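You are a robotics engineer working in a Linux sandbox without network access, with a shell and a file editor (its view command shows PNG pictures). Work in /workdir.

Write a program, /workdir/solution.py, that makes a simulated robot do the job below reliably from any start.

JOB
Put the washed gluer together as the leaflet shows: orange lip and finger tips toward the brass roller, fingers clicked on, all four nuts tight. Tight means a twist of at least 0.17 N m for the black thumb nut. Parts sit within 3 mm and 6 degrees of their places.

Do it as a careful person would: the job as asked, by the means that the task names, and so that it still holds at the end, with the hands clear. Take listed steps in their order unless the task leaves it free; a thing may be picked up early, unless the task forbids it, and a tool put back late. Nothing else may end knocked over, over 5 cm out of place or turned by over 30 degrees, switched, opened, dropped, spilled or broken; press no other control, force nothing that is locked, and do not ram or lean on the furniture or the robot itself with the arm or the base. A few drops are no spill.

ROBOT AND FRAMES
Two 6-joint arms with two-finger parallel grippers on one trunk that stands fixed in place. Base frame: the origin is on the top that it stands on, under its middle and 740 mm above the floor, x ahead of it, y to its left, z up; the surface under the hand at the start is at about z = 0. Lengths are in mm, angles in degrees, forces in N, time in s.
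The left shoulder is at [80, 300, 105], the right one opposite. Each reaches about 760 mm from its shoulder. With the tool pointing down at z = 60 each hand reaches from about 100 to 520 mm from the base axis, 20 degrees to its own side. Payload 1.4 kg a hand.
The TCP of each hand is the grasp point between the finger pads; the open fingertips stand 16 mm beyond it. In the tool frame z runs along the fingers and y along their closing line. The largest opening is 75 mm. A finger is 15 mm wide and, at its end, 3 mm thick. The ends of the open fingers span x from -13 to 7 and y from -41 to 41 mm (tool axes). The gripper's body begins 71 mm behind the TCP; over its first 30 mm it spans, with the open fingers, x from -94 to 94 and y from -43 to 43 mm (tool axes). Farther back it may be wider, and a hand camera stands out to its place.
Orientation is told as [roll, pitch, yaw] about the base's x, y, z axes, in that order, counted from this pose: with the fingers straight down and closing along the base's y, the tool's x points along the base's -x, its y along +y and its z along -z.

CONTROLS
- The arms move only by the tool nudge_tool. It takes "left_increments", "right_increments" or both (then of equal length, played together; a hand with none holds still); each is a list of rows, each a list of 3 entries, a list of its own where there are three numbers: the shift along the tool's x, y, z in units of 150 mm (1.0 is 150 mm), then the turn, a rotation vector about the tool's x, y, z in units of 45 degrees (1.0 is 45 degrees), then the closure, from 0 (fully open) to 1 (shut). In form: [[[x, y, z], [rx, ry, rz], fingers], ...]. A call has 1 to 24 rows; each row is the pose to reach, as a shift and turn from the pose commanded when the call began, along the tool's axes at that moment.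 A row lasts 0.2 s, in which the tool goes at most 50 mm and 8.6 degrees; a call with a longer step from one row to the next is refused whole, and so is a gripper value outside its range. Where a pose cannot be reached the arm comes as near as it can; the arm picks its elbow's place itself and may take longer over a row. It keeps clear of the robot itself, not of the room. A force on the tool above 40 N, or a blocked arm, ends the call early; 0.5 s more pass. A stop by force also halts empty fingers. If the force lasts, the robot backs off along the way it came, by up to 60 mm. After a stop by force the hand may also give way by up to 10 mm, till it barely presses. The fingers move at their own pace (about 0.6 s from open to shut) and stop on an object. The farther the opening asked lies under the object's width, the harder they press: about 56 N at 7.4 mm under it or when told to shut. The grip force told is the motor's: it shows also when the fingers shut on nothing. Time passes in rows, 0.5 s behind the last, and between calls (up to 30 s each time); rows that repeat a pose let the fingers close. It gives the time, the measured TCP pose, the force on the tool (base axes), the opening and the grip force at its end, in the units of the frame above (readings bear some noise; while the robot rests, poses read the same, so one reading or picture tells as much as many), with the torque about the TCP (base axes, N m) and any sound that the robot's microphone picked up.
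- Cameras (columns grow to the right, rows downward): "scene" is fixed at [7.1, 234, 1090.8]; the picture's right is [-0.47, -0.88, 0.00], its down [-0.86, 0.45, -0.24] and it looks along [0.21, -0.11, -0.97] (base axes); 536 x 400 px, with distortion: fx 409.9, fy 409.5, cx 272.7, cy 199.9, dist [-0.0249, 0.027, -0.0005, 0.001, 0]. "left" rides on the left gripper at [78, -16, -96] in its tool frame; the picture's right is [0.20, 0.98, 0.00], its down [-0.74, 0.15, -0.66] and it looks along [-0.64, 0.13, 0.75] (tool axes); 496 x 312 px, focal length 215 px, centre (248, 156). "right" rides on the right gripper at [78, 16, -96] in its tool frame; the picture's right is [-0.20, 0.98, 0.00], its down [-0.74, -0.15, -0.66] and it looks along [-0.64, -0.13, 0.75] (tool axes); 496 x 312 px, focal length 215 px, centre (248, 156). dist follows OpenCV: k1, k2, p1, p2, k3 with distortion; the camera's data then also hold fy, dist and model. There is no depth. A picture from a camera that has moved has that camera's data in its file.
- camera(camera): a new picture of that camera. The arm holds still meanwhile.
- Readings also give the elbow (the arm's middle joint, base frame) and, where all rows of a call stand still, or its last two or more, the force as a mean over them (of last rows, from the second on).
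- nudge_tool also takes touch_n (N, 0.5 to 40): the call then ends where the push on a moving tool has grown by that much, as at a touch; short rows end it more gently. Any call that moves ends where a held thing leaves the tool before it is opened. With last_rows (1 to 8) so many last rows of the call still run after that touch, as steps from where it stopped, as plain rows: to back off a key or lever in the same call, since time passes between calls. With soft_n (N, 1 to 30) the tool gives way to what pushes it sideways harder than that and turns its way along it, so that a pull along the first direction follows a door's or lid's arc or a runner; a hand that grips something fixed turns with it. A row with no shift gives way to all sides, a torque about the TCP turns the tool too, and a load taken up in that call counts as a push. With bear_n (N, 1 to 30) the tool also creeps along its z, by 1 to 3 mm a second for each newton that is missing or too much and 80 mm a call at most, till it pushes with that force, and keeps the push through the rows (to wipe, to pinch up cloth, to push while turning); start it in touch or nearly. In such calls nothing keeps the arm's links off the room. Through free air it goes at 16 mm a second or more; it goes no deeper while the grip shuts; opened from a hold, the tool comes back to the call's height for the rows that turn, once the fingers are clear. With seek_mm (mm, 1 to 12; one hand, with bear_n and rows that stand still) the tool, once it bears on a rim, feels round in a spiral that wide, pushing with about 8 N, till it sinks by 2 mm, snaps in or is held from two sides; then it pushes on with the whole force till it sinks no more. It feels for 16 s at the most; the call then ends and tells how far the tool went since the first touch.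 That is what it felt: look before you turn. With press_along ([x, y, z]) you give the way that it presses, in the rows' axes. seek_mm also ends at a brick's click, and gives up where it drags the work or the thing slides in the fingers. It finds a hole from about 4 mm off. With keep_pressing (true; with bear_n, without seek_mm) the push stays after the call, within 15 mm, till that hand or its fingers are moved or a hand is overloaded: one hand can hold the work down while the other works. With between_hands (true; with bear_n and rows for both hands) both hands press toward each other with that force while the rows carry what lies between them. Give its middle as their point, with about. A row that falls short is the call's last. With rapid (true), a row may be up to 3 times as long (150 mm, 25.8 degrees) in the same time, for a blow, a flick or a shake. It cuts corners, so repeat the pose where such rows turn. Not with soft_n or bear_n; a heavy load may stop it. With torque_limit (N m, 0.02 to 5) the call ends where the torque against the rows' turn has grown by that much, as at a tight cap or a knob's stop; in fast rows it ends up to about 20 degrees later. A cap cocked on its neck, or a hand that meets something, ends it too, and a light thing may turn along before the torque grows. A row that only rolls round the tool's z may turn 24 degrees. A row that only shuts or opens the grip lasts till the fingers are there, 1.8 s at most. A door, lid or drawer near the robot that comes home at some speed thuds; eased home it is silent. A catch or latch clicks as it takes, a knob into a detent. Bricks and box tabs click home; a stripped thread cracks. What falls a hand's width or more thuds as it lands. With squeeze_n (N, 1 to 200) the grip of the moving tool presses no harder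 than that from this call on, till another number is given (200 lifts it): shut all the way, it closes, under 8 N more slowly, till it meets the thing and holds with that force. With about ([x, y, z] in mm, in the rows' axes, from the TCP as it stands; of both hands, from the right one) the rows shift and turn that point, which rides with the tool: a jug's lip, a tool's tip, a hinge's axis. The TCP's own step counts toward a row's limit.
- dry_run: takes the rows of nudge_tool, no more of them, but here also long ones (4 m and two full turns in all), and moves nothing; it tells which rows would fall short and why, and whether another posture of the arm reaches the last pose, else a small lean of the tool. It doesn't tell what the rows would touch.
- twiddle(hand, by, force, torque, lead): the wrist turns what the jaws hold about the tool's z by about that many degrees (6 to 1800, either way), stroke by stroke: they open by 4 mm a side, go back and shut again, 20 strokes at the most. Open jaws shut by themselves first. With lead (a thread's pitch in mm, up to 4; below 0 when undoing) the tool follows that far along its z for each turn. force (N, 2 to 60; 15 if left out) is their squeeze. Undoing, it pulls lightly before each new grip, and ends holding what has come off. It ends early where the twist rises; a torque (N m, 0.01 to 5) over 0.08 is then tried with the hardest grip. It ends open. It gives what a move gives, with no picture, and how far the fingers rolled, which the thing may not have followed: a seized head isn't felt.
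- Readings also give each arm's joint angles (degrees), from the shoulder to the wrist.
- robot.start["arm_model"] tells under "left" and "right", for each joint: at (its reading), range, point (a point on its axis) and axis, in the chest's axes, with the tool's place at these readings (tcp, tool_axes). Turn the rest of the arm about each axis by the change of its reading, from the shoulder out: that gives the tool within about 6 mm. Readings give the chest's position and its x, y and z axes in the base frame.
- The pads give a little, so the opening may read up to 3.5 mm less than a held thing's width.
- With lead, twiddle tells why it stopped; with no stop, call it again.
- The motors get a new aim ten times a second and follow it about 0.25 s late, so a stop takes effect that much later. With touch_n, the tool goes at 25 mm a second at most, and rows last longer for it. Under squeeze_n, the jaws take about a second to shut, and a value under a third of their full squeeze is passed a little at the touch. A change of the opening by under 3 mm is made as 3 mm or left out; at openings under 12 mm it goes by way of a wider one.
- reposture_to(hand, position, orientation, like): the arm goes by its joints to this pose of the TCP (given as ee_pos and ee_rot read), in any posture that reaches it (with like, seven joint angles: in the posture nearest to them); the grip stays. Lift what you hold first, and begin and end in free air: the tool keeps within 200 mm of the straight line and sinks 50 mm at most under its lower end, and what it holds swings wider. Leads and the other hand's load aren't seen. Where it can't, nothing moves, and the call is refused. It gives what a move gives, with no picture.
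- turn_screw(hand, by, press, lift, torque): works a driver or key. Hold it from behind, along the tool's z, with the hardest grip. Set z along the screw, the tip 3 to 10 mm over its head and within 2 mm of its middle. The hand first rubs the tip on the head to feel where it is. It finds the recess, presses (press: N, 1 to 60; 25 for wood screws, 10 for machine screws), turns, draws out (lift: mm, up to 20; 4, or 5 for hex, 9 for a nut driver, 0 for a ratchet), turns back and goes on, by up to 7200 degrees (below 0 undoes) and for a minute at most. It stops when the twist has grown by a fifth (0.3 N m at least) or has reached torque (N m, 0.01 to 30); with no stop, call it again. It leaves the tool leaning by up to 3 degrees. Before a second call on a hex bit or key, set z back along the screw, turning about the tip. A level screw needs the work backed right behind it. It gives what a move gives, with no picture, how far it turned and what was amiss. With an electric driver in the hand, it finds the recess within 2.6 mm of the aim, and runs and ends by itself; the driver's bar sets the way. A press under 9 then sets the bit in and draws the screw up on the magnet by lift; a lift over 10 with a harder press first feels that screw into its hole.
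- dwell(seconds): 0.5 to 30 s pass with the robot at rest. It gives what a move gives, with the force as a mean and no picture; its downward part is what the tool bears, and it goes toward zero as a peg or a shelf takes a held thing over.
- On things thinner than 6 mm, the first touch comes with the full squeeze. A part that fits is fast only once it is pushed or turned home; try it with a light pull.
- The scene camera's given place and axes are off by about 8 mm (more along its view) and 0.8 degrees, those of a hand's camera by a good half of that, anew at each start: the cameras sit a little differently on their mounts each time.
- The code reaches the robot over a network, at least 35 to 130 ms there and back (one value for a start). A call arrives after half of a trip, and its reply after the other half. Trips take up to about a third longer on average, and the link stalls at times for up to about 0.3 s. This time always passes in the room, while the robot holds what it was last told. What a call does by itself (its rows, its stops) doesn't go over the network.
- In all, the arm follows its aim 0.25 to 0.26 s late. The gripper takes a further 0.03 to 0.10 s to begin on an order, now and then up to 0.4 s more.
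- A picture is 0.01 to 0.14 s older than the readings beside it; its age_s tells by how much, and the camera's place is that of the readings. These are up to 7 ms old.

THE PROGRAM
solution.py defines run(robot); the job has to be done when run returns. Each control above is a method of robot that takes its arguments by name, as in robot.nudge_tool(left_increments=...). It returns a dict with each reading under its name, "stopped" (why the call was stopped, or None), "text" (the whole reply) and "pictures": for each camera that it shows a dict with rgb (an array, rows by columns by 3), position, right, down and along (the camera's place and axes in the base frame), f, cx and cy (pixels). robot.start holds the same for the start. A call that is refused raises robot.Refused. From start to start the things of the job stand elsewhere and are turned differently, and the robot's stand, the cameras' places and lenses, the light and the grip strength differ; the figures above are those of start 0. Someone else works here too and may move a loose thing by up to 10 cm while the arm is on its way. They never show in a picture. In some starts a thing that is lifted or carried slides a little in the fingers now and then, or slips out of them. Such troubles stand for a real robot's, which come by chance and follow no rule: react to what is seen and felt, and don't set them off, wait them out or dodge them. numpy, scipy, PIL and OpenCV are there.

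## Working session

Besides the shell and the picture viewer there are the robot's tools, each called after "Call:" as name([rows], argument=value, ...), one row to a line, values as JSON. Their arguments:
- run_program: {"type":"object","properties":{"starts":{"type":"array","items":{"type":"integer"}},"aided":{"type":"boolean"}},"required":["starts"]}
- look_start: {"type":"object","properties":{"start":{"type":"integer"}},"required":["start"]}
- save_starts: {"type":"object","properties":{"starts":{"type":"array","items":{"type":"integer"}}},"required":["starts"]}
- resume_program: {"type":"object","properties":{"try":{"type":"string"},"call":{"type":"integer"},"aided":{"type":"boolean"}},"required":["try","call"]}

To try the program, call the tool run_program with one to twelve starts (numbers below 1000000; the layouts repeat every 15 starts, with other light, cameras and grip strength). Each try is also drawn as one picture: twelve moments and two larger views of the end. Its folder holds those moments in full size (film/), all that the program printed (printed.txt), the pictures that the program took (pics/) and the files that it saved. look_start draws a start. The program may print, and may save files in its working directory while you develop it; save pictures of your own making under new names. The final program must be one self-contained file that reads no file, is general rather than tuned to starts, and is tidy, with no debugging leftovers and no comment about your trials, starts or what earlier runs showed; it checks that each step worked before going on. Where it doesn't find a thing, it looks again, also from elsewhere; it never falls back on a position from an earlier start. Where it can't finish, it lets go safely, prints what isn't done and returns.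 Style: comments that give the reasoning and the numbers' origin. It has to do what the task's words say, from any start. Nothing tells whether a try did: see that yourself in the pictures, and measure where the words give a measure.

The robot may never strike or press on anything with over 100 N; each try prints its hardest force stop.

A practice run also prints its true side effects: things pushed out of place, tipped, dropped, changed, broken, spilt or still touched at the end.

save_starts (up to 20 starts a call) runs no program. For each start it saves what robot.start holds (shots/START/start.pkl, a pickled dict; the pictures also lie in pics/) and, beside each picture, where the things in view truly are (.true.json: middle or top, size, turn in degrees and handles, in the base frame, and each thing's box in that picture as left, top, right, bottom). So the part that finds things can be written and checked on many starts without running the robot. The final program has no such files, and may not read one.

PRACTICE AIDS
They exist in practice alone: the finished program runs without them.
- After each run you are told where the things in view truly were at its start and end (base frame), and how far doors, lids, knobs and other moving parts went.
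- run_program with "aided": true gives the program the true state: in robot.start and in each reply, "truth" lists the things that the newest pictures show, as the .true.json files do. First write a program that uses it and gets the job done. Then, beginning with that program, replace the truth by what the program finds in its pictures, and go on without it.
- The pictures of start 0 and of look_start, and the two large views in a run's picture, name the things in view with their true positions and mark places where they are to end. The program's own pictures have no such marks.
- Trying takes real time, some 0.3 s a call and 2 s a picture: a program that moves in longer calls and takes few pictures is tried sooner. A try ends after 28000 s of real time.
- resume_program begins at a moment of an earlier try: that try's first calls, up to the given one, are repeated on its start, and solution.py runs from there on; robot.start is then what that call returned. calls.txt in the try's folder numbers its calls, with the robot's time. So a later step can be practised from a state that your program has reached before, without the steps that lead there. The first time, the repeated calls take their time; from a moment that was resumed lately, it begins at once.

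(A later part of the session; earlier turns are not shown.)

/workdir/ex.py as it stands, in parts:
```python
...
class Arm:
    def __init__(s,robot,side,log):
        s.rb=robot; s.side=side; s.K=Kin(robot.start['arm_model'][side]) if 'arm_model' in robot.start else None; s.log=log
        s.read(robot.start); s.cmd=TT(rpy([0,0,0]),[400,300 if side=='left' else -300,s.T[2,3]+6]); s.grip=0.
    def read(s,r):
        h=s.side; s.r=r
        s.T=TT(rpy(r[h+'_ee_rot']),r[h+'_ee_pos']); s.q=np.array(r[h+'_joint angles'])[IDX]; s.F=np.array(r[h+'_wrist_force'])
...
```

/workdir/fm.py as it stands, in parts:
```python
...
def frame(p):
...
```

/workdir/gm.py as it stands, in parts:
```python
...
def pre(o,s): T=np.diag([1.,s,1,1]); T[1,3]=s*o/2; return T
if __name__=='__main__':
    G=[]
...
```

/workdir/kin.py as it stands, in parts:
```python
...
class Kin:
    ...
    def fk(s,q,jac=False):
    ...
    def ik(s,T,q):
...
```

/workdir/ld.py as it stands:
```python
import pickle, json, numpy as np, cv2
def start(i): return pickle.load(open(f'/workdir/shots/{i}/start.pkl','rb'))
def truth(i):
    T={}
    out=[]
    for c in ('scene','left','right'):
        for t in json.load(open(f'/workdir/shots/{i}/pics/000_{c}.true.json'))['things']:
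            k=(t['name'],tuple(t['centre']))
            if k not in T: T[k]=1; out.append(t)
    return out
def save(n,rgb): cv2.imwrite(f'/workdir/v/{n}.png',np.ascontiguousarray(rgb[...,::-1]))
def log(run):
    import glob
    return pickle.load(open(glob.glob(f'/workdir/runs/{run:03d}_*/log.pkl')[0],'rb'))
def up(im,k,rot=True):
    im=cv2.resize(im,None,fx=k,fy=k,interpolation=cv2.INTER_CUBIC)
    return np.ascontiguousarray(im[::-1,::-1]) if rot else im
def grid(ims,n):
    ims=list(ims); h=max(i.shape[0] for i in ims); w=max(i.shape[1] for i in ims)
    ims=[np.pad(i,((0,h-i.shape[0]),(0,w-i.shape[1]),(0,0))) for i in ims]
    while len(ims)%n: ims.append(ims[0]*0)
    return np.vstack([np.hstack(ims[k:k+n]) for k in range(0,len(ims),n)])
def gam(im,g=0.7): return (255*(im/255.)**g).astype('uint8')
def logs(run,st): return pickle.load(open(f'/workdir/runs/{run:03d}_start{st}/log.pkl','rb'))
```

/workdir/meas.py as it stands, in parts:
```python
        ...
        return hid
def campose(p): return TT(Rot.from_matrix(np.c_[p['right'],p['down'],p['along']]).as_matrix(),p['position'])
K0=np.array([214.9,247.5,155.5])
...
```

View /workdir/v/a.png

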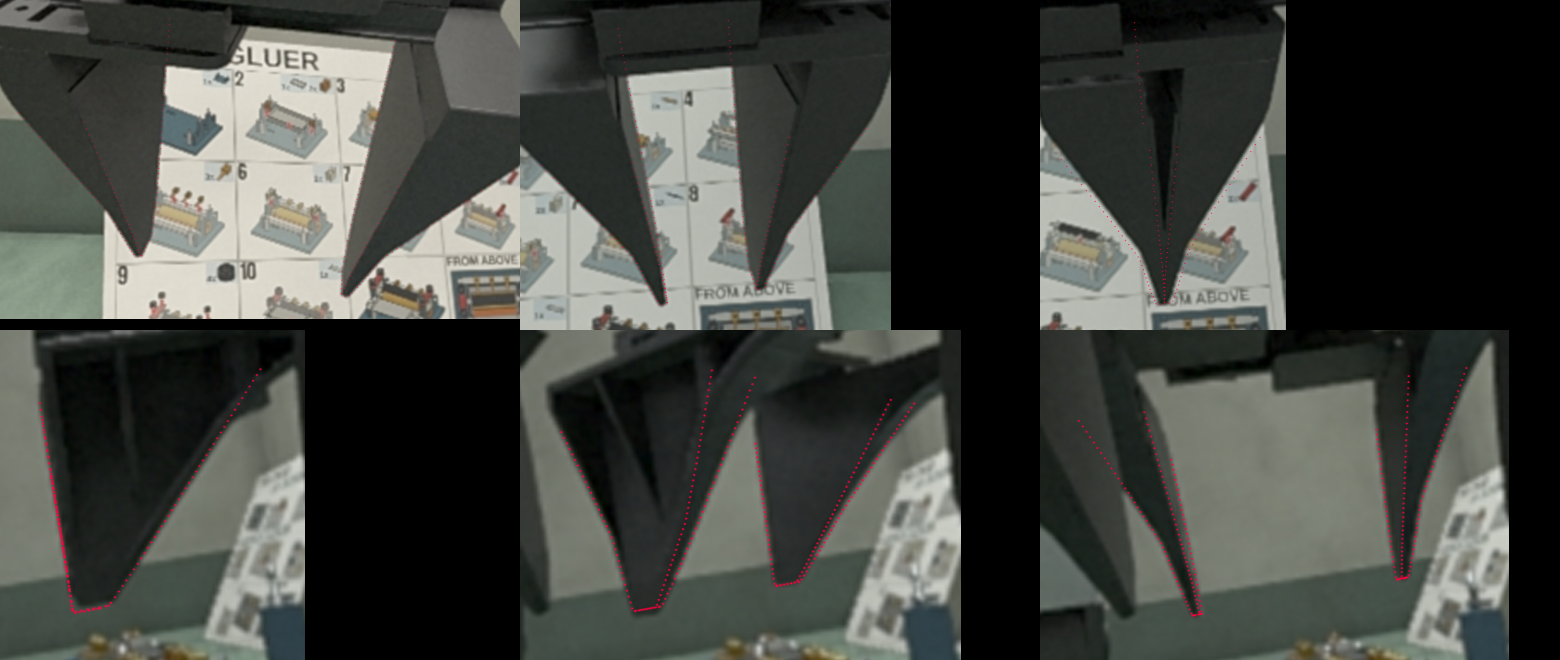

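```bash
cd /workdir
mkdir -p src; cat > src/p0_head.py <<'E'
"""Assembles the wrap gluer in the order of its leaflet.

The arms' readings are off by millimetres and degrees, while the fits leave about half a millimetre.
So every part, the frame and the robot's own fingers are described as solids, and their edges are
fitted to the hand cameras' pictures. A held part is steered by where it is seen against the frame.

Lengths are in mm, forces in N; angles are in degrees unless they are rotation vectors (radians).
Poses are 4 x 4 matrices.
"""
import cv2
import numpy as np
from scipy.spatial import ConvexHull
from scipy.spatial.transform import Rotation

inv = np.linalg.inv
norm = np.linalg.norm


class Trouble(Exception):
    """A step did not work out; the caller looks again and retries, or gives up."""


# ---------------------------------------------------------------------------------------------
# Poses
# ---------------------------------------------------------------------------------------------

def twist(x):
    """The pose with shift x[:3] and rotation vector x[3:]."""
    T = np.eye(4)
    T[:3, :3] = cv2.Rodrigues(np.array(x[3:], float))[0]
    T[:3, 3] = x[:3]
    return T


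def untwist(T):
    return np.r_[T[:3, 3], Rotation.from_matrix(T[:3, :3]).as_rotvec()]


def shift(x=0.0, y=0.0, z=0.0):
    return twist([x, y, z, 0, 0, 0])


def turn(roll=0.0, pitch=0.0, yaw=0.0):
    T = np.eye(4)
    T[:3, :3] = Rotation.from_euler("xyz", [roll, pitch, yaw], degrees=True).as_matrix()
    return T


def moved(T, points):
    return np.asarray(points) @ T[:3, :3].T + T[:3, 3]


def raised(T, height):
    return shift(z=height) @ T


def yaw_of(T):
    return np.degrees(np.arctan2(T[1, 0], T[0, 0]))


def tilt_of(T):
    return np.degrees(np.arccos(np.clip(T[2, 2], -1, 1)))


def gap(A, B):
    """Distance and angle between two poses."""
    x = untwist(inv(A) @ B)
    return norm(x[:3]), np.degrees(norm(x[3:]))


def blend(A, B, share):
    x = untwist(inv(A) @ B)
    return A @ twist(x * share)


DOWN = turn(pitch=180)  # the tool's axes with the fingers straight down


def tool_pose(position, yaw=0.0, lean=0.0):
    """Fingers down, leaning away from the camera by `lean`; the camera looks toward `yaw`."""
    return shift(*position) @ turn(pitch=-lean, yaw=yaw) @ DOWN
E
cat > src/p1_shapes.py <<'E'
# ---------------------------------------------------------------------------------------------
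# Shapes
# ---------------------------------------------------------------------------------------------

class Shape:
    """A union of convex solids, with sample points on its edges and faces."""

    def __init__(self, step):
        self.step = step  # spacing of the edge samples
        self.solids = []  # (planes, centre, radius)
        self.rods = []  # cylinders, whose side edges depend on the viewpoint
        self.edges = []  # rows of point, tangent, flag for edges that count even on a flat face
        self.faces = []  # rows of point, normal

    def line(self, a, b, always=True):
        a, b = np.array(a, float), np.array(b, float)
        length = norm(b - a)
        if length > 1.5:
            n = max(1, round(length / self.step))
            for share in (np.arange(n) + 0.5) / n:
                self.edges.append(np.r_[a + share * (b - a), (b - a) / length, always])

    def ring(self, centre, radius, axis=2):
        u, v = np.eye(3)[(axis + 1) % 3], np.eye(3)[(axis + 2) % 3]
        for t in np.linspace(0, 2 * np.pi, max(12, int(2 * np.pi * radius / self.step)), endpoint=False):
            c, s = np.cos(t), np.sin(t)
            self.edges.append(np.r_[centre + radius * (c * u + s * v), c * v - s * u, 1])

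    def solid(self, corners, edges=True):
        corners = np.array(corners, float)
        hull = ConvexHull(corners)
        planes = hull.equations
        centre = corners.mean(0)
        distinct = np.unique(planes.round(4), axis=0, return_index=True)[1]
        self.solids.append((planes[distinct], centre, norm(corners - centre, axis=1).max()))
        spread = np.random.default_rng(0)
        for i, triangle in enumerate(hull.simplices):
            a, b, c = corners[triangle]
            count = int(norm(np.cross(b - a, c - a)) / (4 * self.step ** 2) + spread.random())
            for weights in spread.dirichlet([1.5] * 3, count):
                self.faces.append(np.r_[weights @ corners[triangle], planes[i, :3]])
            for j in hull.neighbors[i]:
                if edges and j > i and planes[i, :3] @ planes[j, :3] < 0.95:
                    self.line(*corners[np.intersect1d(triangle, hull.simplices[j])], always=False)

    def box(self, xs, ys, zs, edges=True):
        self.solid([(x, y, z) for x in xs for y in ys for z in zs], edges)

    def prism(self, outline_xz, ys):
        self.solid([(x, y, z) for x, z in outline_xz for y in ys])

    def rod(self, start, end, radius, rings=(True, True)):
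        start, end = np.array(start, float), np.array(end, float)
        axis = int(np.argmax(abs(end - start)))
        t = np.arange(16) * np.pi / 8
        rim = radius * np.roll(np.c_[0 * t, np.cos(t), np.sin(t)], axis, axis=1)
        self.solid(np.vstack([start + rim, end + rim]), edges=False)
        self.rods.append((start, end, radius))
        for centre, drawn in zip((start, end), rings):
            if drawn:
                self.ring(centre, radius, axis)

    def done(self, keep=None):
        """Drops the seams between the solids, and the edge points that `keep` rejects."""
        edges, faces = np.array(self.edges).reshape(-1, 7), np.array(self.faces)
        self.faces = faces[self.distance(faces[:, :3] + 0.1 * faces[:, 3:]) > 0]
        self.skin = np.vstack([edges[:, :3], self.faces[:, :3]])
        # Around a seam, half of a small circle lies inside the material.
        u = np.cross(edges[:, 3:6], [0.31, 0.57, 0.76])
        u /= norm(u, axis=1, keepdims=True)
        v = np.cross(edges[:, 3:6], u)
        inside = sum(self.distance(edges[:, :3] + 0.2 * (u * np.cos(t) + v * np.sin(t))) < 0
                     for t in (np.arange(24) + 0.37) * np.pi / 12)
        real = ((abs(inside - 12) > 1) | (edges[:, 6] > 0)) & (inside < 23)
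        if keep:
            real &= keep(*edges[:, :3].T)
        self.edges = edges[real, :6]
        self.centre = (self.skin.min(0) + self.skin.max(0)) / 2
        self.radius = norm(self.skin - self.centre, axis=1).max()
        return self

    def distance(self, points, far=25.0):
        """A lower bound of the points' distance from the shape, negative inside, at most `far`."""
        result = np.full(len(points), far)
        for planes, centre, radius in self.solids:
            near = ((points - centre) ** 2).sum(1) < (radius + far) ** 2
            if near.any():
                result[near] = np.minimum(result[near], (points[near] @ planes[:, :3].T + planes[:, 3]).max(1))
        return result

    def hides(self, eye, points, grow=-0.08):
        """Which points the shape, thickened by `grow`, hides from the eye."""
        rays = points - eye
        units = rays / norm(rays, axis=1, keepdims=True)
        hidden = np.zeros(len(points), bool)
        for planes, centre, radius in self.solids:
            to_centre = centre - eye
            near = to_centre @ to_centre - (units @ to_centre) ** 2 < (radius + 2 * abs(grow)) ** 2
            near &= ~hidden
            if near.any():
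                rate = rays[near] @ planes[:, :3].T + 1e-12
                t = -(planes[:, :3] @ eye + planes[:, 3] - grow) / rate
                hidden[near] = np.where(rate < 0, t, 0).max(1) < np.where(rate > 0, t, 1).min(1).clip(max=1)
        return hidden

    def outline(self, eye):
        """The edge samples (point, tangent) that can be seen from the eye."""
        rows = [self.edges]
        for start, end, radius in self.rods:
            length = norm(end - start)
            axis = (end - start) / length
            out = eye - start - (eye - start) @ axis * axis
            if norm(out) > 1.05 * radius:
                n = max(1, int(length / self.step))
                line = start + np.outer((np.arange(n) + 0.5) / n, end - start)
                c, out = radius / norm(out), out / norm(out)
                for side in (1, -1):
                    offset = radius * (c * out + side * np.sqrt(1 - c * c) * np.cross(axis, out))
                    rows.append(np.c_[line + offset, np.tile(axis, (n, 1))])
        rows = np.vstack(rows)
        return rows[~self.hides(eye, rows[:, :3])]


# The measures below were taken from close pictures of the kit. Every part has its origin at the
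# middle of its underside (the rollers on their axis), and the frame's axes once it is in place:
# y along the rollers, x from the wiper bar toward the peg bar.
BASE_TOP, SILL, NOTCH_FLOOR, PILLAR_TOP, POST_TOP, STUD_TOP = 12.0, 23.7, 41.7, 60.8, 87.7, 107.8
CHEEK_Y, STUD_X, NOTCH_X, PILLAR_X, PILLAR_Y, PEG_PITCH = 90.0, 28.0, 50.0, -66.0, 72.0, 43.5
SIGNS = (1, -1)


def frame_shape():
    s = Shape(3.0)
    s.box((-99, 74), (-113.8, 113.8), (0, BASE_TOP))
    for a in SIGNS:
        ys = (a * 85, a * 94.9)
        s.box((-67.9, 67.9), ys, (BASE_TOP, SILL))
        s.box((-29.8, 29.8), (a * 74.8, a * 78.6), (BASE_TOP, 15.6))  # ribs round the pan
        s.rod((PILLAR_X, a * PILLAR_Y, BASE_TOP), (PILLAR_X, a * PILLAR_Y, PILLAR_TOP), 7)
        s.rod((PILLAR_X, a * PILLAR_Y, PILLAR_TOP), (PILLAR_X, a * PILLAR_Y, 68), 2.8, (True, False))
        for b in SIGNS:
            s.box((b * 38.6, b * 42.4), (a * 40, a * 70), (BASE_TOP, 15.6))
            s.box((b * 37.9, b * 67.9), ys, (SILL, NOTCH_FLOOR))
            for outline in ([(15.1, SILL), (37.9, SILL), (37.9, POST_TOP), (17.5, POST_TOP), (15.1, 83.7)],
                            [(37.9, NOTCH_FLOOR), (44.6, NOTCH_FLOOR), (44.6, 52.3), (42.7, 55.6), (37.9, 55.6)],
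                            [(67.9, NOTCH_FLOOR), (55.4, NOTCH_FLOOR), (55.4, 52.3), (57.3, 55.6), (67.9, 55.6)]):
                s.prism([(b * x, z) for x, z in outline], ys)
            s.rod((b * STUD_X, a * CHEEK_Y, POST_TOP), (b * STUD_X, a * CHEEK_Y, STUD_TOP), 2.85)
    return s.done(lambda x, y, z: z > 1)  # the foot's edge drowns in its shadow


def bearing_shape(floor, height):
    s = Shape(1.5)
    s.box((-14.7, 14.7), (-9.5, 9.5), (0, floor))
    for a in SIGNS:
        s.prism([(a * 5.4, floor), (a * 14.7, floor), (a * 14.7, height), (a * 7.5, height),
                 (a * 5.4, height - 3.2)], (-9.5, 9.5))
        for b in SIGNS:
            s.box((a * 14.7, a * 19), (b * 5.4, b * 9.5), (0, height))
    return s.done()


def finger_shape():
    s = Shape(1.2)
    s.box((-8.9, 8.9), (-6.9, 6.9), (0, 13.7))
    s.prism([(-8.9, 0.5), (-8.9, 6.4), (-34, 3.2), (-34, 1.5)], (-3, 3))
    s.ring((0, 0, 13.7), 3.15)
    return s.done(lambda x, y, z: (x > -9) | (z > 2.5))


def bar_shape(with_lip):
    s = Shape(2.0)
    s.box((-7.9, 7.9), (-84.2, 84.2), (0, 16))
    for a in SIGNS:
        s.box((-4.9, 4.9), (a * 84.2, a * 98), (3, 13))
    if with_lip:
        s.prism([(7.9, 4.2), (7.9, 8.2), (29.9, 5.4), (29.9, 4.2)], (-63.7, 63.7))
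    else:
        for y in (-PEG_PITCH, 0, PEG_PITCH):
            s.rod((0, y, 16), (0, y, 22), 2.35)
    # The steel's sides mirror what lies round them, so only the upper edges show.
    return s.done(lambda x, y, z: (z > 12.9) | ((x > 8) & (z > 5)))


def cap_shape():
    s = Shape(1.5)
    s.box((-39, 39), (-8.9, 8.9), (0, 9.5))
    for a in SIGNS:
        s.ring((a * STUD_X, 0, 9.5), 3.45)
    return s.done()


def nut_shape():
    s = Shape(1.2)
    s.rod((0, 0, 0), (0, 0, 12.8), 12.2)
    s.ring((0, 0, 12.8), 3.0)
    return s.done()


def plate_shape():
    s = Shape(2.0)
    s.box((-28, 28), (-82, 82), (0, 4))
    for a in SIGNS:
        s.box((-28, 28), (a * 61.3, a * 64.3), (4, 14))
        s.ring((0, a * PILLAR_Y, 4), 3.35)
    return s.done(lambda x, y, z: z > 3.9)


def pan_shape():
    s = Shape(2.5)
    s.box((-38, 38), (-74, 74), (0, 2), edges=False)
    for a in SIGNS:
        s.box((a * 36, a * 38), (-74, 74), (0, 24), edges=False)
        s.box((-38, 38), (a * 72, a * 74), (0, 24), edges=False)
        for inset in (-0.1, 2.1):  # the rim's two edges, short of the round corners
            s.line((a * (38 - inset), -67, 24.1), (a * (38 - inset), 67, 24.1))
            s.line((-31, a * (74 - inset), 24.1), (31, a * (74 - inset), 24.1))
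    return s.done()


def roller_shape(radius, shoulder):
    s = Shape(2.0)
    s.rod((0, -65.8, 0), (0, 65.8, 0), radius)
    for a in SIGNS:
        s.rod((0, a * 65.8, 0), (0, a * 80, 0), shoulder)
        s.rod((0, a * 80, 0), (0, a * 100, 0), 5)
    return s.done()


def jaw_shape():
    """One gripper finger in the tool's axes, with y counted from its pad."""
    s = Shape(1.5)
    sections = [[(x0, y0, z), (7, y0, z), (7, y1, z), (x0, y1, z)] for z, x0, y0, y1 in (
        (16, -3.8, 0, 2.5), (6, -13.6, 0.1, 4.6), (-8, -26.7, 0.85, 6.9), (-25, -42, 1.9, 13.6),
        (-45, -60, 3.1, 22.2), (-62, -85, 4, 29))]
    for lower, upper in zip(sections, sections[1:]):
        s.solid(lower + upper, edges=False)
        for a, b in zip(lower, upper):
            s.line(a, b)
    for a, b in zip(sections[0], np.roll(sections[0], 1, axis=0)):
        s.line(a, b)
    return s.done(lambda x, y, z: z > -45)


def palm_shape():
    """The racks and rails behind the fingers."""
    s = Shape(3.0)
    s.box((-94, 8), (-60, 60), (-100, -61), edges=False)
    return s.done()


FRAME, JAW, PALM = frame_shape(), jaw_shape(), palm_shape()


def jaw_poses(opening):
    return [shift(y=opening / 2), shift(y=-opening / 2) @ np.diag([1.0, -1, 1, 1])]
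E
cat > src/p2_vision.py <<'E'
# ---------------------------------------------------------------------------------------------
# Fitting shapes to pictures
# ---------------------------------------------------------------------------------------------

def sigmas(position, angle):
    """Uncertainties of a pose, from mm and degrees (one number, or one for each axis)."""
    return np.r_[np.broadcast_to(position, 3), np.radians(np.broadcast_to(angle, 3))]


class Fit:
    """A fitted pose, the share of the edge samples that lie on an edge, and their number."""

    def __init__(self, pose, share=0.0, count=0, information=None):
        self.pose, self.share, self.count, self.information = pose, share, count, information


class View:
    """A picture with its camera's pose. Poses given to its methods are in the same axes as that."""

    def __init__(self, picture):
        self.rgb = picture["rgb"]
        self.focal = picture["f"]
        self.centre = np.array([picture["cx"], picture["cy"]]) - 0.5  # pixel middles are whole numbers here
        if "dist" in picture:
            lens = np.array([[self.focal, 0, self.centre[0]], [0, picture["fy"], self.centre[1]], [0, 0, 1]])
            plain = lens.copy()
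            plain[1, 1] = self.focal
            self.rgb = cv2.undistort(self.rgb, lens, np.array(picture["dist"], float), None, plain)
        self.size = np.array(self.rgb.shape[1::-1])
        self.camera = shift(*picture["position"])
        axes = np.c_[picture["right"], picture["down"], picture["along"]]
        self.camera[:3, :3] = Rotation.from_matrix(axes).as_matrix()
        # The gamma lifts the shadows, where much of the dark blue frame lies.
        self.image = cv2.GaussianBlur(255 * (self.rgb / np.float32(255)) ** np.float32(0.7), (0, 0), 0.5)
        self.blockers = []  # (shape, pose in the camera's axes) of what rides with the camera
        self.oriented = None

    def pixels(self, points):
        """Where points in the camera's axes show."""
        return points[:, :2] / np.maximum(points[:, 2:], 1) * self.focal + self.centre

    def unblocked(self, points, others=(), margin=3):
        """Which points (camera's axes) lie in the picture and are not behind the hand or `others`."""
        uv = self.pixels(points)
        free = (points[:, 2] > 20) & (uv > margin).all(1) & (uv < self.size - 1 - margin).all(1)
        to_camera = inv(self.camera)
        for shape, pose, grow in ([(s, p, 0.7) for s, p in self.blockers]
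                                  + [(s, to_camera @ p, 0.3) for s, p in others]):
            if free.any():
                back = inv(pose)
                free[free] = ~shape.hides(back[:3, 3], moved(back, points[free]), grow)
        return free

    def visible_edges(self, shape, pose, others=()):
        local = inv(self.camera) @ pose
        rows = shape.outline(inv(local)[:3, 3])
        return rows[self.unblocked(moved(local, rows[:, :3]), others)]

    def project_edges(self, rows, pose):
        """Edge samples in the camera's axes, their pixels, and the edges' normals in the picture."""
        local = inv(self.camera) @ pose
        points = moved(local, rows[:, :3])
        uv = self.pixels(points)
        along = self.pixels(points + 0.1 * rows[:, 3:] @ local[:3, :3].T) - uv
        return points, uv, np.c_[-along[:, 1], along[:, 0]] / (norm(along, axis=1, keepdims=True) + 1e-9)

    def nearest_edges(self, uv, normals, reach):
        """How far along each normal the likeliest edge lies (pixels), and its strength (0 to 1)."""
        t = np.arange(-reach - 1, reach + 1.01, 0.5)
        across = uv[:, None] + t[:, None] * normals[:, None]
        profile = 0
        for side in (-1, 0, 1):
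            at = (across + side * normals[:, None, ::-1] * [-1, 1]).astype(np.float32)
            profile = profile + cv2.remap(self.image, at, None, cv2.INTER_CUBIC, borderMode=cv2.BORDER_REPLICATE) / 3
        slope = norm(profile[:, 2:] - profile[:, :-2], axis=2)
        before, here, after, t = slope[:, :-2], slope[:, 1:-1], slope[:, 2:], t[2:-2]
        peak = (here > before) & (here >= after) & (here > 4)  # the grain gives slopes of up to 4
        merit = np.where(peak, np.minimum(here, 25) ** 0.7 * np.exp(-0.5 * (t / (0.6 * reach)) ** 2), 0)
        best = np.arange(len(uv)), merit.argmax(1)
        bend = np.minimum(before[best] - 2 * here[best] + after[best], -1e-6)
        offset = t[best[1]] + 0.25 * (before[best] - after[best]) / bend
        return np.where(peak[best], offset, 0), np.where(peak[best], np.minimum(here[best] / 15, 1), 0)

    def equations(self, rows, pose, anchor, reach):
        """Normal equations for a small move of the shape in the anchor's axes, and the share that fits."""
        points, uv, normals = self.project_edges(rows, pose)
        offset, strength = self.nearest_edges(uv, normals, reach)
        local = inv(self.camera) @ anchor
        rate = self.focal / points[:, 2:] * np.c_[normals, -(normals * points[:, :2]).sum(1) / points[:, 2]]
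        rate = rate @ local[:3, :3]
        J = np.c_[rate, np.cross(moved(inv(local), points), rate)]
        # An edge is found to 0.25 px, but neighbouring samples share their errors: each counts as 0.7 px.
        weight = 2 * strength / (1 + (offset / (0.3 * reach + 0.1)) ** 2) ** 2
        return J.T @ (J * weight[:, None]), J.T @ (weight * offset), np.mean((abs(offset) < 0.8) & (strength > 0))

    def fit(self, shape, pose, sigma, anchor=None, others=(), reaches=(3, 2, 1.5, 1.5), expected=None):
        """Moves the shape's edges onto the picture's, starting from `pose`.

        The shape is thought to lie at `expected`, give or take `sigma` in the anchor's axes.
        """
        expected = pose if expected is None else expected
        anchor = expected if anchor is None else anchor
        prior = np.diag(sigma ** -2.0)
        rows, seen_at = None, None
        for reach in reaches:
            if rows is None or gap(seen_at, pose)[0] > 1.5 or gap(seen_at, pose)[1] > 2:
                rows, seen_at = self.visible_edges(shape, pose, others), pose
            if len(rows) < 8:
                return Fit(pose, information=0 * prior)
            H, g, share = self.equations(rows, pose, anchor, reach)
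            strayed = untwist(inv(anchor) @ pose @ inv(expected) @ anchor)
            pose = anchor @ twist(np.linalg.solve(H + prior, g - prior @ strayed)) @ inv(anchor) @ pose
        return Fit(pose, share, len(rows), H)

    def edge_maps(self):
        """Edge strength for eight directions; capped, so that no single strong edge rules."""
        if self.oriented is None:
            smooth = cv2.GaussianBlur(self.image, (0, 0), 0.6)
            gx, gy = (cv2.Sobel(smooth, cv2.CV_32F, *d) / 8 for d in ((1, 0), (0, 1)))
            slopes = [norm(gx * np.float32(np.cos(t)) + gy * np.float32(np.sin(t)), axis=2)
                      for t in np.arange(8) * np.pi / 8]
            self.oriented = np.array([cv2.GaussianBlur(np.clip(slopes[k] - slopes[k - 4], 0, 8), (0, 0), 0.8)
                                      for k in range(8)])
        return self.oriented

    def slide(self, shape, poses, reach, others=(), count=1):
        """Shifts each pose across the picture, by up to `reach` pixels, to where the most edges agree."""
        maps = np.pad(self.edge_maps(), ((0, 0), (reach, reach), (reach, reach)), constant_values=1)
        found = []
        for pose in poses:
            rows = self.visible_edges(shape, pose, others)
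            if len(rows) < 8:
                continue
            points, uv, normals = self.project_edges(rows[::1 + len(rows) // 400], pose)
            bins = np.round(np.arctan2(normals[:, 1], normals[:, 0]) / np.pi * 8).astype(int) % 8
            votes = sum(maps[k, y:y + 2 * reach + 1, x:x + 2 * reach + 1]
                        for (x, y), k in zip(uv.round().astype(int), bins)) / len(uv)
            y, x = np.unravel_index(votes.argmax(), votes.shape)
            step = np.array([x - reach, y - reach]) / np.mean(1 / points[:, 2]) / self.focal
            found.append((votes[y, x], shift(*self.camera[:3, :2] @ step) @ pose))
        return [pose for _, pose in sorted(found, key=lambda item: -item[0])[:count]]
E
cat > build.py <<'E'
import glob,sys
src='\n\n'.join(open(f).read() for f in sorted(glob.glob('/workdir/src/p*.py')))
open('/workdir/prog.py','w').write(src)
if 'final' in sys.argv: open('/workdir/solution.py','w').write(src)
E
python3 build.py; cat > t4.py <<'E'
import time; t=time.time()
from prog import *
from ld import *
print('import',time.time()-t)
mounts=pickle.load(open('gm.pkl','rb'))[1]; out={}
for st in (4,0,1,7):
    L=logs(6,st)
    for side in ('left','right'):
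        res=[]; t=time.time()
        for l in L:
            if l['tag']!='frame' or l['side']!=side: continue
            v=View(l['pic']); Mo=mounts[st,side]; v.camera=l['T']@Mo
            v.blockers=[(JAW,inv(Mo)@p) for p in jaw_poses(l['opening'])]+[(PALM,inv(Mo))]
            F0=shift(354,58,0); tool=l['T']
            if res:
                n=min(res,key=lambda r:np.abs(r['q']-l['q']).sum()); c=[n['F']]
            else: c=[]
            c+=v.slide(FRAME,[tool@turn(a,b,y)@inv(tool)@F0 for a in (-3,0,3) for b in (-3,0,3) for y in(-3,0,3)],20,count=3) if len(res)<3 else v.slide(FRAME,c,12)
            f=max((v.fit(FRAME,p,sigmas(10,5),tool,reaches=(8,6,5,4,3,2,1.5,1.5)) for p in c),key=lambda f:f.share)
            if f.share>.7: res.append(dict(q=l['q'],T=l['T'],cmd=l['cmd'],F=f.pose,H=f.information,share=f.share,n=f.count))
        out[st,side]=res; print(st,side,len(res),np.mean([r['share'] for r in res]).round(2),round(time.time()-t,1),np.mean([untwist(r['F']) for r in res],0).round(3),np.sqrt(np.diag(inv(res[5]['H']))).round(4))
pickle.dump(out,open('t4.pkl','wb'))
E
python3 t4.py
```

```text
import 0.8614020347595215
4 left 30 0.89 3.6 [ 3.50698e+02  5.12260e+01  2.79400e+00 -4.70000e-02  1.40000e-02
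  2.10000e-02] [0.1879 0.166  0.2794 0.0011 0.001  0.0007]
4 right 30 0.89 3.5 [ 3.44417e+02  6.29060e+01 -1.31000e-01  3.10000e-02  5.70000e-02
  2.00000e-03] [0.1771 0.1957 0.2099 0.0012 0.0011 0.0007]
0 left 27 0.85 3.8 [ 3.55951e+02  7.63620e+01 -5.79400e+00  5.40000e-02  3.20000e-02
 -2.60000e-02] [0.6345 0.4355 0.3738 0.0029 0.0036 0.002 ]
0 right 26 0.82 4.1 [ 3.61359e+02  7.88080e+01  1.35260e+01  4.20000e-02 -5.30000e-02
 -1.00000e-02] [0.1419 0.1889 0.1507 0.0011 0.0012 0.0008]
1 left 29 0.89 3.8 [ 3.52547e+02  6.60260e+01 -3.68500e+00  2.30000e-02  2.70000e-02
 -3.50000e-02] [0.1377 0.1107 0.1094 0.0008 0.0011 0.0007]
1 right 30 0.91 3.9 [ 3.57661e+02  3.78150e+01 -7.49500e+00 -6.90000e-02  1.70000e-02
  1.30000e-02] [0.1672 0.1728 0.1851 0.001  0.0009 0.0007]
7 left 30 0.89 3.7 [ 3.50702e+02  5.86160e+01 -7.78000e-01 -1.40000e-02  2.70000e-02
 -1.30000e-02] [0.1701 0.1784 0.2765 0.0012 0.0009 0.0007]
7 right 30 0.86 3.7 [ 3.51791e+02  5.11850e+01 -4.26900e+00 -2.10000e-02  3.70000e-02
  2.00000e-02] [0.1938 0.2136 0.2269 0.0012 0.0011 0.0008]
```

```bash
cd /workdir; cat > t5.py <<'E'
from prog import *
from ld import *
import kin
from scipy.optimize import least_squares
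np.set_printoptions(precision=2,suppress=True,linewidth=170)
D=pickle.load(open('t4.pkl','rb')); mounts=pickle.load(open('gm.pkl','rb'))[1]
def grav(K,q):
    T,J,P=K.fk(q,True); A=J[3:].T
    # masses: upper arm, forearm, wrist, gripper
    pts=[((P[1]+P[2])/2,1.2,1),((P[2]+P[3])/2,.9,2),(P[4],.5,3),(P[5]+T[:3,2]*20,.9,5)]
    return np.array([sum(A[j]@np.cross(c-P[j],[0,0,-9.81*m])/1000 for c,m,l in pts if l>=j) for j in range(6)])
for key,res in D.items():
    K=kin.Kin(start(key[0])['arm_model'][key[1]])
    for r in res:
        r['q']=K.ik(r['T'],r['q']); r['qc']=K.ik(r['cmd'],r['q']); r['g']=grav(K,r['q']); r['J']=K.fk(r['q'],True)[1]
    def model(x,r,use):
        dq=x[6:12]+x[12:18]*r['g']*use[0]+x[18:24]*np.sign(r['qc']-r['q'])*use[1]+x[30:36]*(r['q']-K.at)/50*use[3]
        return K.fk(r['q']+dq)@twist(x[24:30]*[1,1,1,.01745,.01745,.01745]*use[2])
    print(key)
    for use in ((0,0,0,0),(0,0,1,0),(1,0,1,0),(0,1,1,0),(0,0,1,1),(1,1,1,1)):
        def f(x,raw=False):
            F=shift(354,58,0)@twist(x[:6]*[1,1,1,.01745,.01745,.01745]); e=[]
            for r in res:
                d=untwist(inv(model(x,r,use))@F@inv(r['F'])@r['T']); e.append(d*[1,1,1,57.3,57.3,57.3])
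            e=np.array(e)
            return e if raw else np.r_[(e/[.5,.5,.5,.15,.15,.15]).ravel(),x/np.repeat([10,5,2,1,3,2],6)]
        s=least_squares(f,np.zeros(36),loss='soft_l1',max_nfev=12); e=f(s.x,True)
        print('  ',use,np.sqrt((e**2).mean(0)))
    print(s.x.reshape(6,6))
    if key==(0,'left'): break
E
python3 t5.py
```

```text
(4, 'left')
   (0, 0, 0, 0) [0.75 0.7  0.36 0.11 0.09 0.12]
   (0, 0, 1, 0) [0.4  0.45 0.36 0.11 0.09 0.12]
   (1, 0, 1, 0) [0.43 0.52 0.37 0.1  0.07 0.12]
   (0, 1, 1, 0) [0.43 0.53 0.42 0.12 0.09 0.14]
   (0, 0, 1, 1) [0.48 0.56 0.49 0.12 0.11 0.15]
   (1, 1, 1, 1) [0.62 0.75 0.55 0.24 0.16 0.19]
[[-0.4   0.39 -0.05 -0.68  0.36  0.05]
 [ 0.37  0.22 -0.09  0.33  1.65 -0.91]
 [-0.    0.02 -0.03  0.43 -0.05 -0.  ]
 [-0.11 -0.21 -0.02 -0.02 -0.18 -0.05]
 [-0.62  0.51 -0.11 -0.09 -0.06  0.51]
 [-0.11 -0.39  0.14  0.19  0.11 -0.12]]
(4, 'right')
   (0, 0, 0, 0) [0.86 0.7  0.57 0.13 0.13 0.13]
   (0, 0, 1, 0) [0.49 0.45 0.51 0.14 0.12 0.13]
   (1, 0, 1, 0) [0.48 0.46 0.53 0.09 0.09 0.12]
   (0, 1, 1, 0) [0.49 0.44 0.49 0.14 0.12 0.12]
   (0, 0, 1, 1) [0.48 0.43 0.53 0.09 0.09 0.11]
   (1, 1, 1, 1) [0.47 0.44 0.5  0.09 0.09 0.11]
[[-0.63 -1.69 -1.87 -0.22  1.21  0.15]
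 [ 1.15 -0.73  0.3  -0.56  2.31  0.11]
 [-0.    0.14  0.02 -0.01  0.79  0.  ]
 [-0.05  0.03  0.01  0.02  0.85 -0.  ]
 [-1.31 -0.01 -2.86 -0.08 -0.03  0.05]
 [-0.09 -0.73 -0.15 -0.27 -0.31 -0.08]]
(0, 'left')
   (0, 0, 0, 0) [0.75 0.68 0.43 0.18 0.1  0.13]
   (0, 0, 1, 0) [0.36 0.49 0.42 0.17 0.11 0.14]
   (1, 0, 1, 0) [0.39 0.53 0.41 0.15 0.07 0.14]
   (0, 1, 1, 0) [0.4  0.57 0.43 0.17 0.11 0.12]
   (0, 0, 1, 1) [0.33 0.53 0.41 0.14 0.07 0.14]
   (1, 1, 1, 1) [0.57 0.79 0.47 0.17 0.12 0.3 ]
[[ 1.87 -1.3  -0.11  0.23  1.59 -1.12]
 [ 0.1  -0.05 -0.19 -0.82 -1.42  1.2 ]
 [-0.    0.02 -0.06 -0.22  0.34  0.  ]
 [-0.08 -0.02 -0.03  0.7   0.02  0.12]
 [-0.35 -0.67 -1.07  0.15 -0.17 -0.66]
 [ 0.73  0.31 -0.32 -1.14 -0.83  0.09]]
```

```bash
cd /workdir; cat > t5.py <<'E'
from prog import *
from ld import *
import kin
np.set_printoptions(precision=2,suppress=True,linewidth=170)
D=pickle.load(open('t4.pkl','rb')); mounts=pickle.load(open('gm.pkl','rb'))[1]
def grav(K,q):
    T,J,P=K.fk(q,True); A=J[3:].T
    pts=[((P[1]+P[2])/2,1.2,1),((P[2]+P[3])/2,.9,2),(P[4],.5,3),(P[5]+T[:3,2]*20,.9,5)]
    return np.array([sum(A[j]@np.cross(c-P[j],[0,0,-9.81*m])/1000 for c,m,l in pts if l>=j) for j in range(6)])
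U=np.array([1,1,1,.01745,.01745,.01745]); KS={}
for key,res in D.items():
    K=KS[key]=kin.Kin(start(key[0])['arm_model'][key[1]])
    for r in res:
        r['qr']=r['q']; r['q']=K.ik(r['T'],r['q']); r['qc']=K.ik(r['cmd'],r['q']); r['g']=grav(K,r['q'])
if __name__=='__main__':
  print('IK vs read joints',np.std([r['q']-r['qr'] for res in D.values() for r in res],0))
  for st in (4,0,1,7):
    for name,sg in dict(off=(2,1e-4,1e-4,1e-4,1e-4),mount=(2,1e-4,1e-4,1,1e-4),grav=(2,.4,1e-4,1,1e-4),back=(2,.4,.3,1,1e-4),base=(2,.4,.3,1,1)).items():
        sig=np.r_[20,20,5,np.tile(np.r_[np.repeat(sg[:3],6),np.array([1.5,.5,1.5,.3,.3,.3])*sg[3],np.array([2,2,2,.5,.5,.5])*sg[4]],2)]
        def f(x):
            F=shift(354+x[0],58+x[1],0)@turn(yaw=x[2]); e=[]
            for k,side in enumerate(('left','right')):
                y=x[3+30*k:][:30]; K=KS[st,side]; B=shift(60,300-600*k,0); B=B@twist(y[24:30]*U)@inv(B)
                for r in D[st,side]:
                    T=B@K.fk(r['q']+y[:6]+y[6:12]*r['g']+y[12:18]*np.clip((r['qc']-r['q'])/.3,-1,1))@twist(y[18:24]*U)
                    e.append(untwist(inv(T)@F@inv(r['F'])@r['T']))
            return np.array(e)
        Ws=np.array([np.linalg.cholesky(inv(inv(r['H'])+np.diag((np.array([.15,.15,.15,.04,.04,.04])*U)**2))).T for side in ('left','right') for r in D[st,side]])
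        x=np.zeros(63); act=np.where(sig>1e-2)[0]
        for it in range(3):
            e=f(x); 
            if it<2: J=np.stack([(f(x+np.eye(63)[i]*.01)-e)/.01 for i in act],-1)
            A=(Ws@J).reshape(-1,len(act)); b=(Ws@e[...,None]).ravel(); w=1/(1+(b/3)**2) if it==2 else b*0+1
            H=A.T@(A*w[:,None])+np.diag(sig[act]**-2.); x[act]-=np.linalg.solve(H,A.T@(w*b)+x[act]/sig[act]**2)
        e=f(x); print(st,name,np.sqrt(((e/U)**2).mean(0)),'chi',np.abs(Ws@e[...,None]).mean().round(2),x[:3])
        if name=='grav': print(np.hstack([x[3:33].reshape(5,6)[[0,1,3]],x[33:].reshape(5,6)[[0,1,3]]]))
    print(np.hstack([x[3:33].reshape(5,6)[[2,4]],x[33:].reshape(5,6)[[2,4]]]))
  for key in [(4,'left'),(4,'right'),(7,'left'),(7,'right')]:
    res=D[key]; o=[]
    for j in range(6):
        A=np.array([[np.sign(b['qc'][j]-a['qc'][j]),b['g'][j],1] for a,b in zip(res,res[1:])]); y=np.array([b['qc'][j]-b['q'][j] for b in res[1:]])
        c=np.linalg.lstsq(A,y,rcond=None)[0]; o.append(f'{c} {(A@c-y).std():.2f}')
    print(key,'; '.join(o))
E
python3 t5.py
```

```text
IK vs read joints [0.04 0.06 0.08 0.06 0.04 0.05]
4 off [1.25 1.25 1.19 0.37 0.22 0.19] chi 3.72 [-0.21  6.33  0.69]
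4 mount [1.03 0.85 1.15 0.25 0.29 0.17] chi 3.2 [-0.62  5.95  0.76]
4 grav [0.99 0.85 1.15 0.24 0.28 0.17] chi 2.94 [-0.54  7.28  0.94]
[[-0.09 -0.14  1.18  0.38  1.82 -0.95  2.02  0.85 -1.24 -0.99  3.47  0.3 ]
 [ 0.    0.05 -0.11  0.57  0.4   0.    0.   -0.03  0.15  0.61  0.71 -0.  ]
 [-1.66 -0.51 -1.02 -0.41 -0.04  0.16 -1.01  0.57 -0.07  0.21 -0.25 -0.15]]
4 back [0.91 0.76 1.12 0.23 0.25 0.18] chi 2.81 [0.1  6.55 0.87]
4 base [0.4  0.45 0.43 0.09 0.08 0.11] chi 1.31 [-3.79  4.67  0.69]
[[-0.11 -0.12 -0.01 -0.02 -0.13 -0.05 -0.08 -0.   -0.01  0.01  0.07 -0.03]
 [ 0.22 -4.18 -4.94 -0.12 -1.21  0.01 -0.18  4.13 -5.83  0.25 -1.18  0.09]]
0 off [1.57 1.27 0.79 0.21 0.23 0.16] chi 3.31 [  6.94 -12.34  -2.79]
0 mount [1.21 1.25 0.88 0.26 0.22 0.16] chi 2.98 [  5.87 -11.56  -2.65]
0 grav [0.95 1.06 0.99 0.2  0.22 0.16] chi 2.52 [  3.54 -12.42  -2.75]
[[ 2.37 -1.05  1.18 -4.18 -1.03  1.44 -3.2  -0.76  1.93  2.77 -1.21 -0.75]
 [ 0.    0.1  -0.    0.16  0.68  0.    0.    0.08 -0.17  1.08  2.08  0.  ]
 [-0.79  0.12 -3.38 -0.18 -0.13 -0.07 -0.29 -0.03  1.2  -0.12 -0.34 -0.01]]
0 back [0.87 0.99 0.87 0.19 0.18 0.16] chi 2.29 [  4.19 -12.45  -2.85]
0 base [0.39 0.67 0.49 0.12 0.08 0.13] chi 1.38 [  1.73 -12.87  -2.73]
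[[-0.12 -0.01 -0.01 -0.04  0.02 -0.06 -0.16  0.01 -0.02 -0.02 -0.03 -0.03]
 [-0.59  2.89 -1.67  0.24 -0.91 -0.14  0.57 -2.76 -8.65 -0.34 -0.46 -0.17]]
1 off [1.04 0.88 0.62 0.21 0.2  0.13] chi 2.62 [13.72  5.8   0.61]
1 mount [0.78 0.78 0.68 0.2  0.2  0.12] chi 2.38 [13.06  6.4   0.77]
1 grav [0.69 0.76 0.73 0.19 0.16 0.12] chi 2.12 [11.78  6.74  0.84]
[[-0.8  -0.97  1.38 -2.63  0.43  1.99 -0.07 -0.43 -0.37 -3.87 -1.9   0.43]
 [ 0.    0.08 -0.06  0.32  0.82 -0.    0.    0.04  0.11  0.36  1.43  0.  ]
 [-1.16 -0.05 -2.46 -0.16 -0.2  -0.03 -0.72  0.05  0.13 -0.04 -0.04 -0.  ]]
1 back [0.69 0.7  0.68 0.18 0.16 0.12] chi 2.01 [12.51  6.45  0.78]
1 base [0.51 0.53 0.4  0.11 0.11 0.11] chi 1.39 [10.42  6.38  0.82]
[[-0.14  0.11 -0.03 -0.03 -0.03 -0.06 -0.08  0.01 -0.01  0.08 -0.05  0.01]
 [ 0.06 -0.12 -3.14 -0.06 -0.98  0.06 -0.17  0.06 -3.86 -0.12 -0.36 -0.01]]
7 off [1.18 1.   0.93 0.28 0.25 0.14] chi 3.1 [8.55 6.8  0.63]
7 mount [0.93 0.91 0.97 0.25 0.27 0.13] chi 2.78 [7.65 7.05 0.78]
7 grav [0.81 0.78 1.03 0.22 0.25 0.13] chi 2.47 [6.35 7.33 0.81]
[[-0.29 -0.56  1.9  -1.37  1.51  0.81  1.19 -0.19 -0.31 -2.4   1.1   1.33]
 [ 0.    0.08 -0.19  0.31  0.45  0.    0.    0.03  0.03  0.77  1.71  0.  ]
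 [-1.22 -0.38 -2.5  -0.32 -0.14  0.08 -0.8   0.2   1.07 -0.05 -0.29 -0.02]]
7 back [0.77 0.75 0.98 0.21 0.22 0.13] chi 2.34 [7.14 7.15 0.75]
7 base [0.39 0.47 0.38 0.08 0.08 0.1 ] chi 1.22 [4.28 5.65 0.69]
[[-0.09  0.01 -0.   -0.02  0.03 -0.03 -0.06  0.01 -0.03  0.03  0.02 -0.04]
 [ 0.14 -1.26 -3.84  0.12 -1.13  0.02 -0.18  1.21 -7.51 -0.08 -0.69  0.05]]
(4, 'left') [ 0.21  0.   -0.13] 0.23; [ 0.13  0.   -0.54] 0.17; [ 0.08  0.1  -0.71] 0.34; [ 0.19 -0.43  0.62] 0.29; [ 0.3  -0.82  0.66] 0.18; [     0.31 -38271.52     -0.45] 0.24
(4, 'right') [0.2  0.   0.53] 0.24; [ 0.29 -0.21 -0.33] 0.46; [-0.01 -2.88 16.68] 1.13; [-0.21 -1.31 -0.63] 0.61; [ 0.14 -2.26  1.67] 0.24; [      0.26 -257440.8        0.12] 0.23
(7, 'left') [ 0.2   0.   -0.15] 0.31; [ 0.24 -0.   -0.58] 0.31; [ 0.09  0.13 -0.65] 0.55; [ 0.22  0.67 -0.27] 0.34; [ 0.25 -1.19  0.8 ] 0.25; [     0.38 -69557.45     -0.6 ] 0.27
(7, 'right') [0.14 0.   0.36] 0.27; [ 0.29 -0.26  0.1 ] 0.55; [-0.13 -2.27 13.71] 1.36; [-0.24 -1.98 -0.71] 0.59; [ 0.04 -2.62  1.96] 0.21; [     0.12 345613.79     -0.02] 0.32
```

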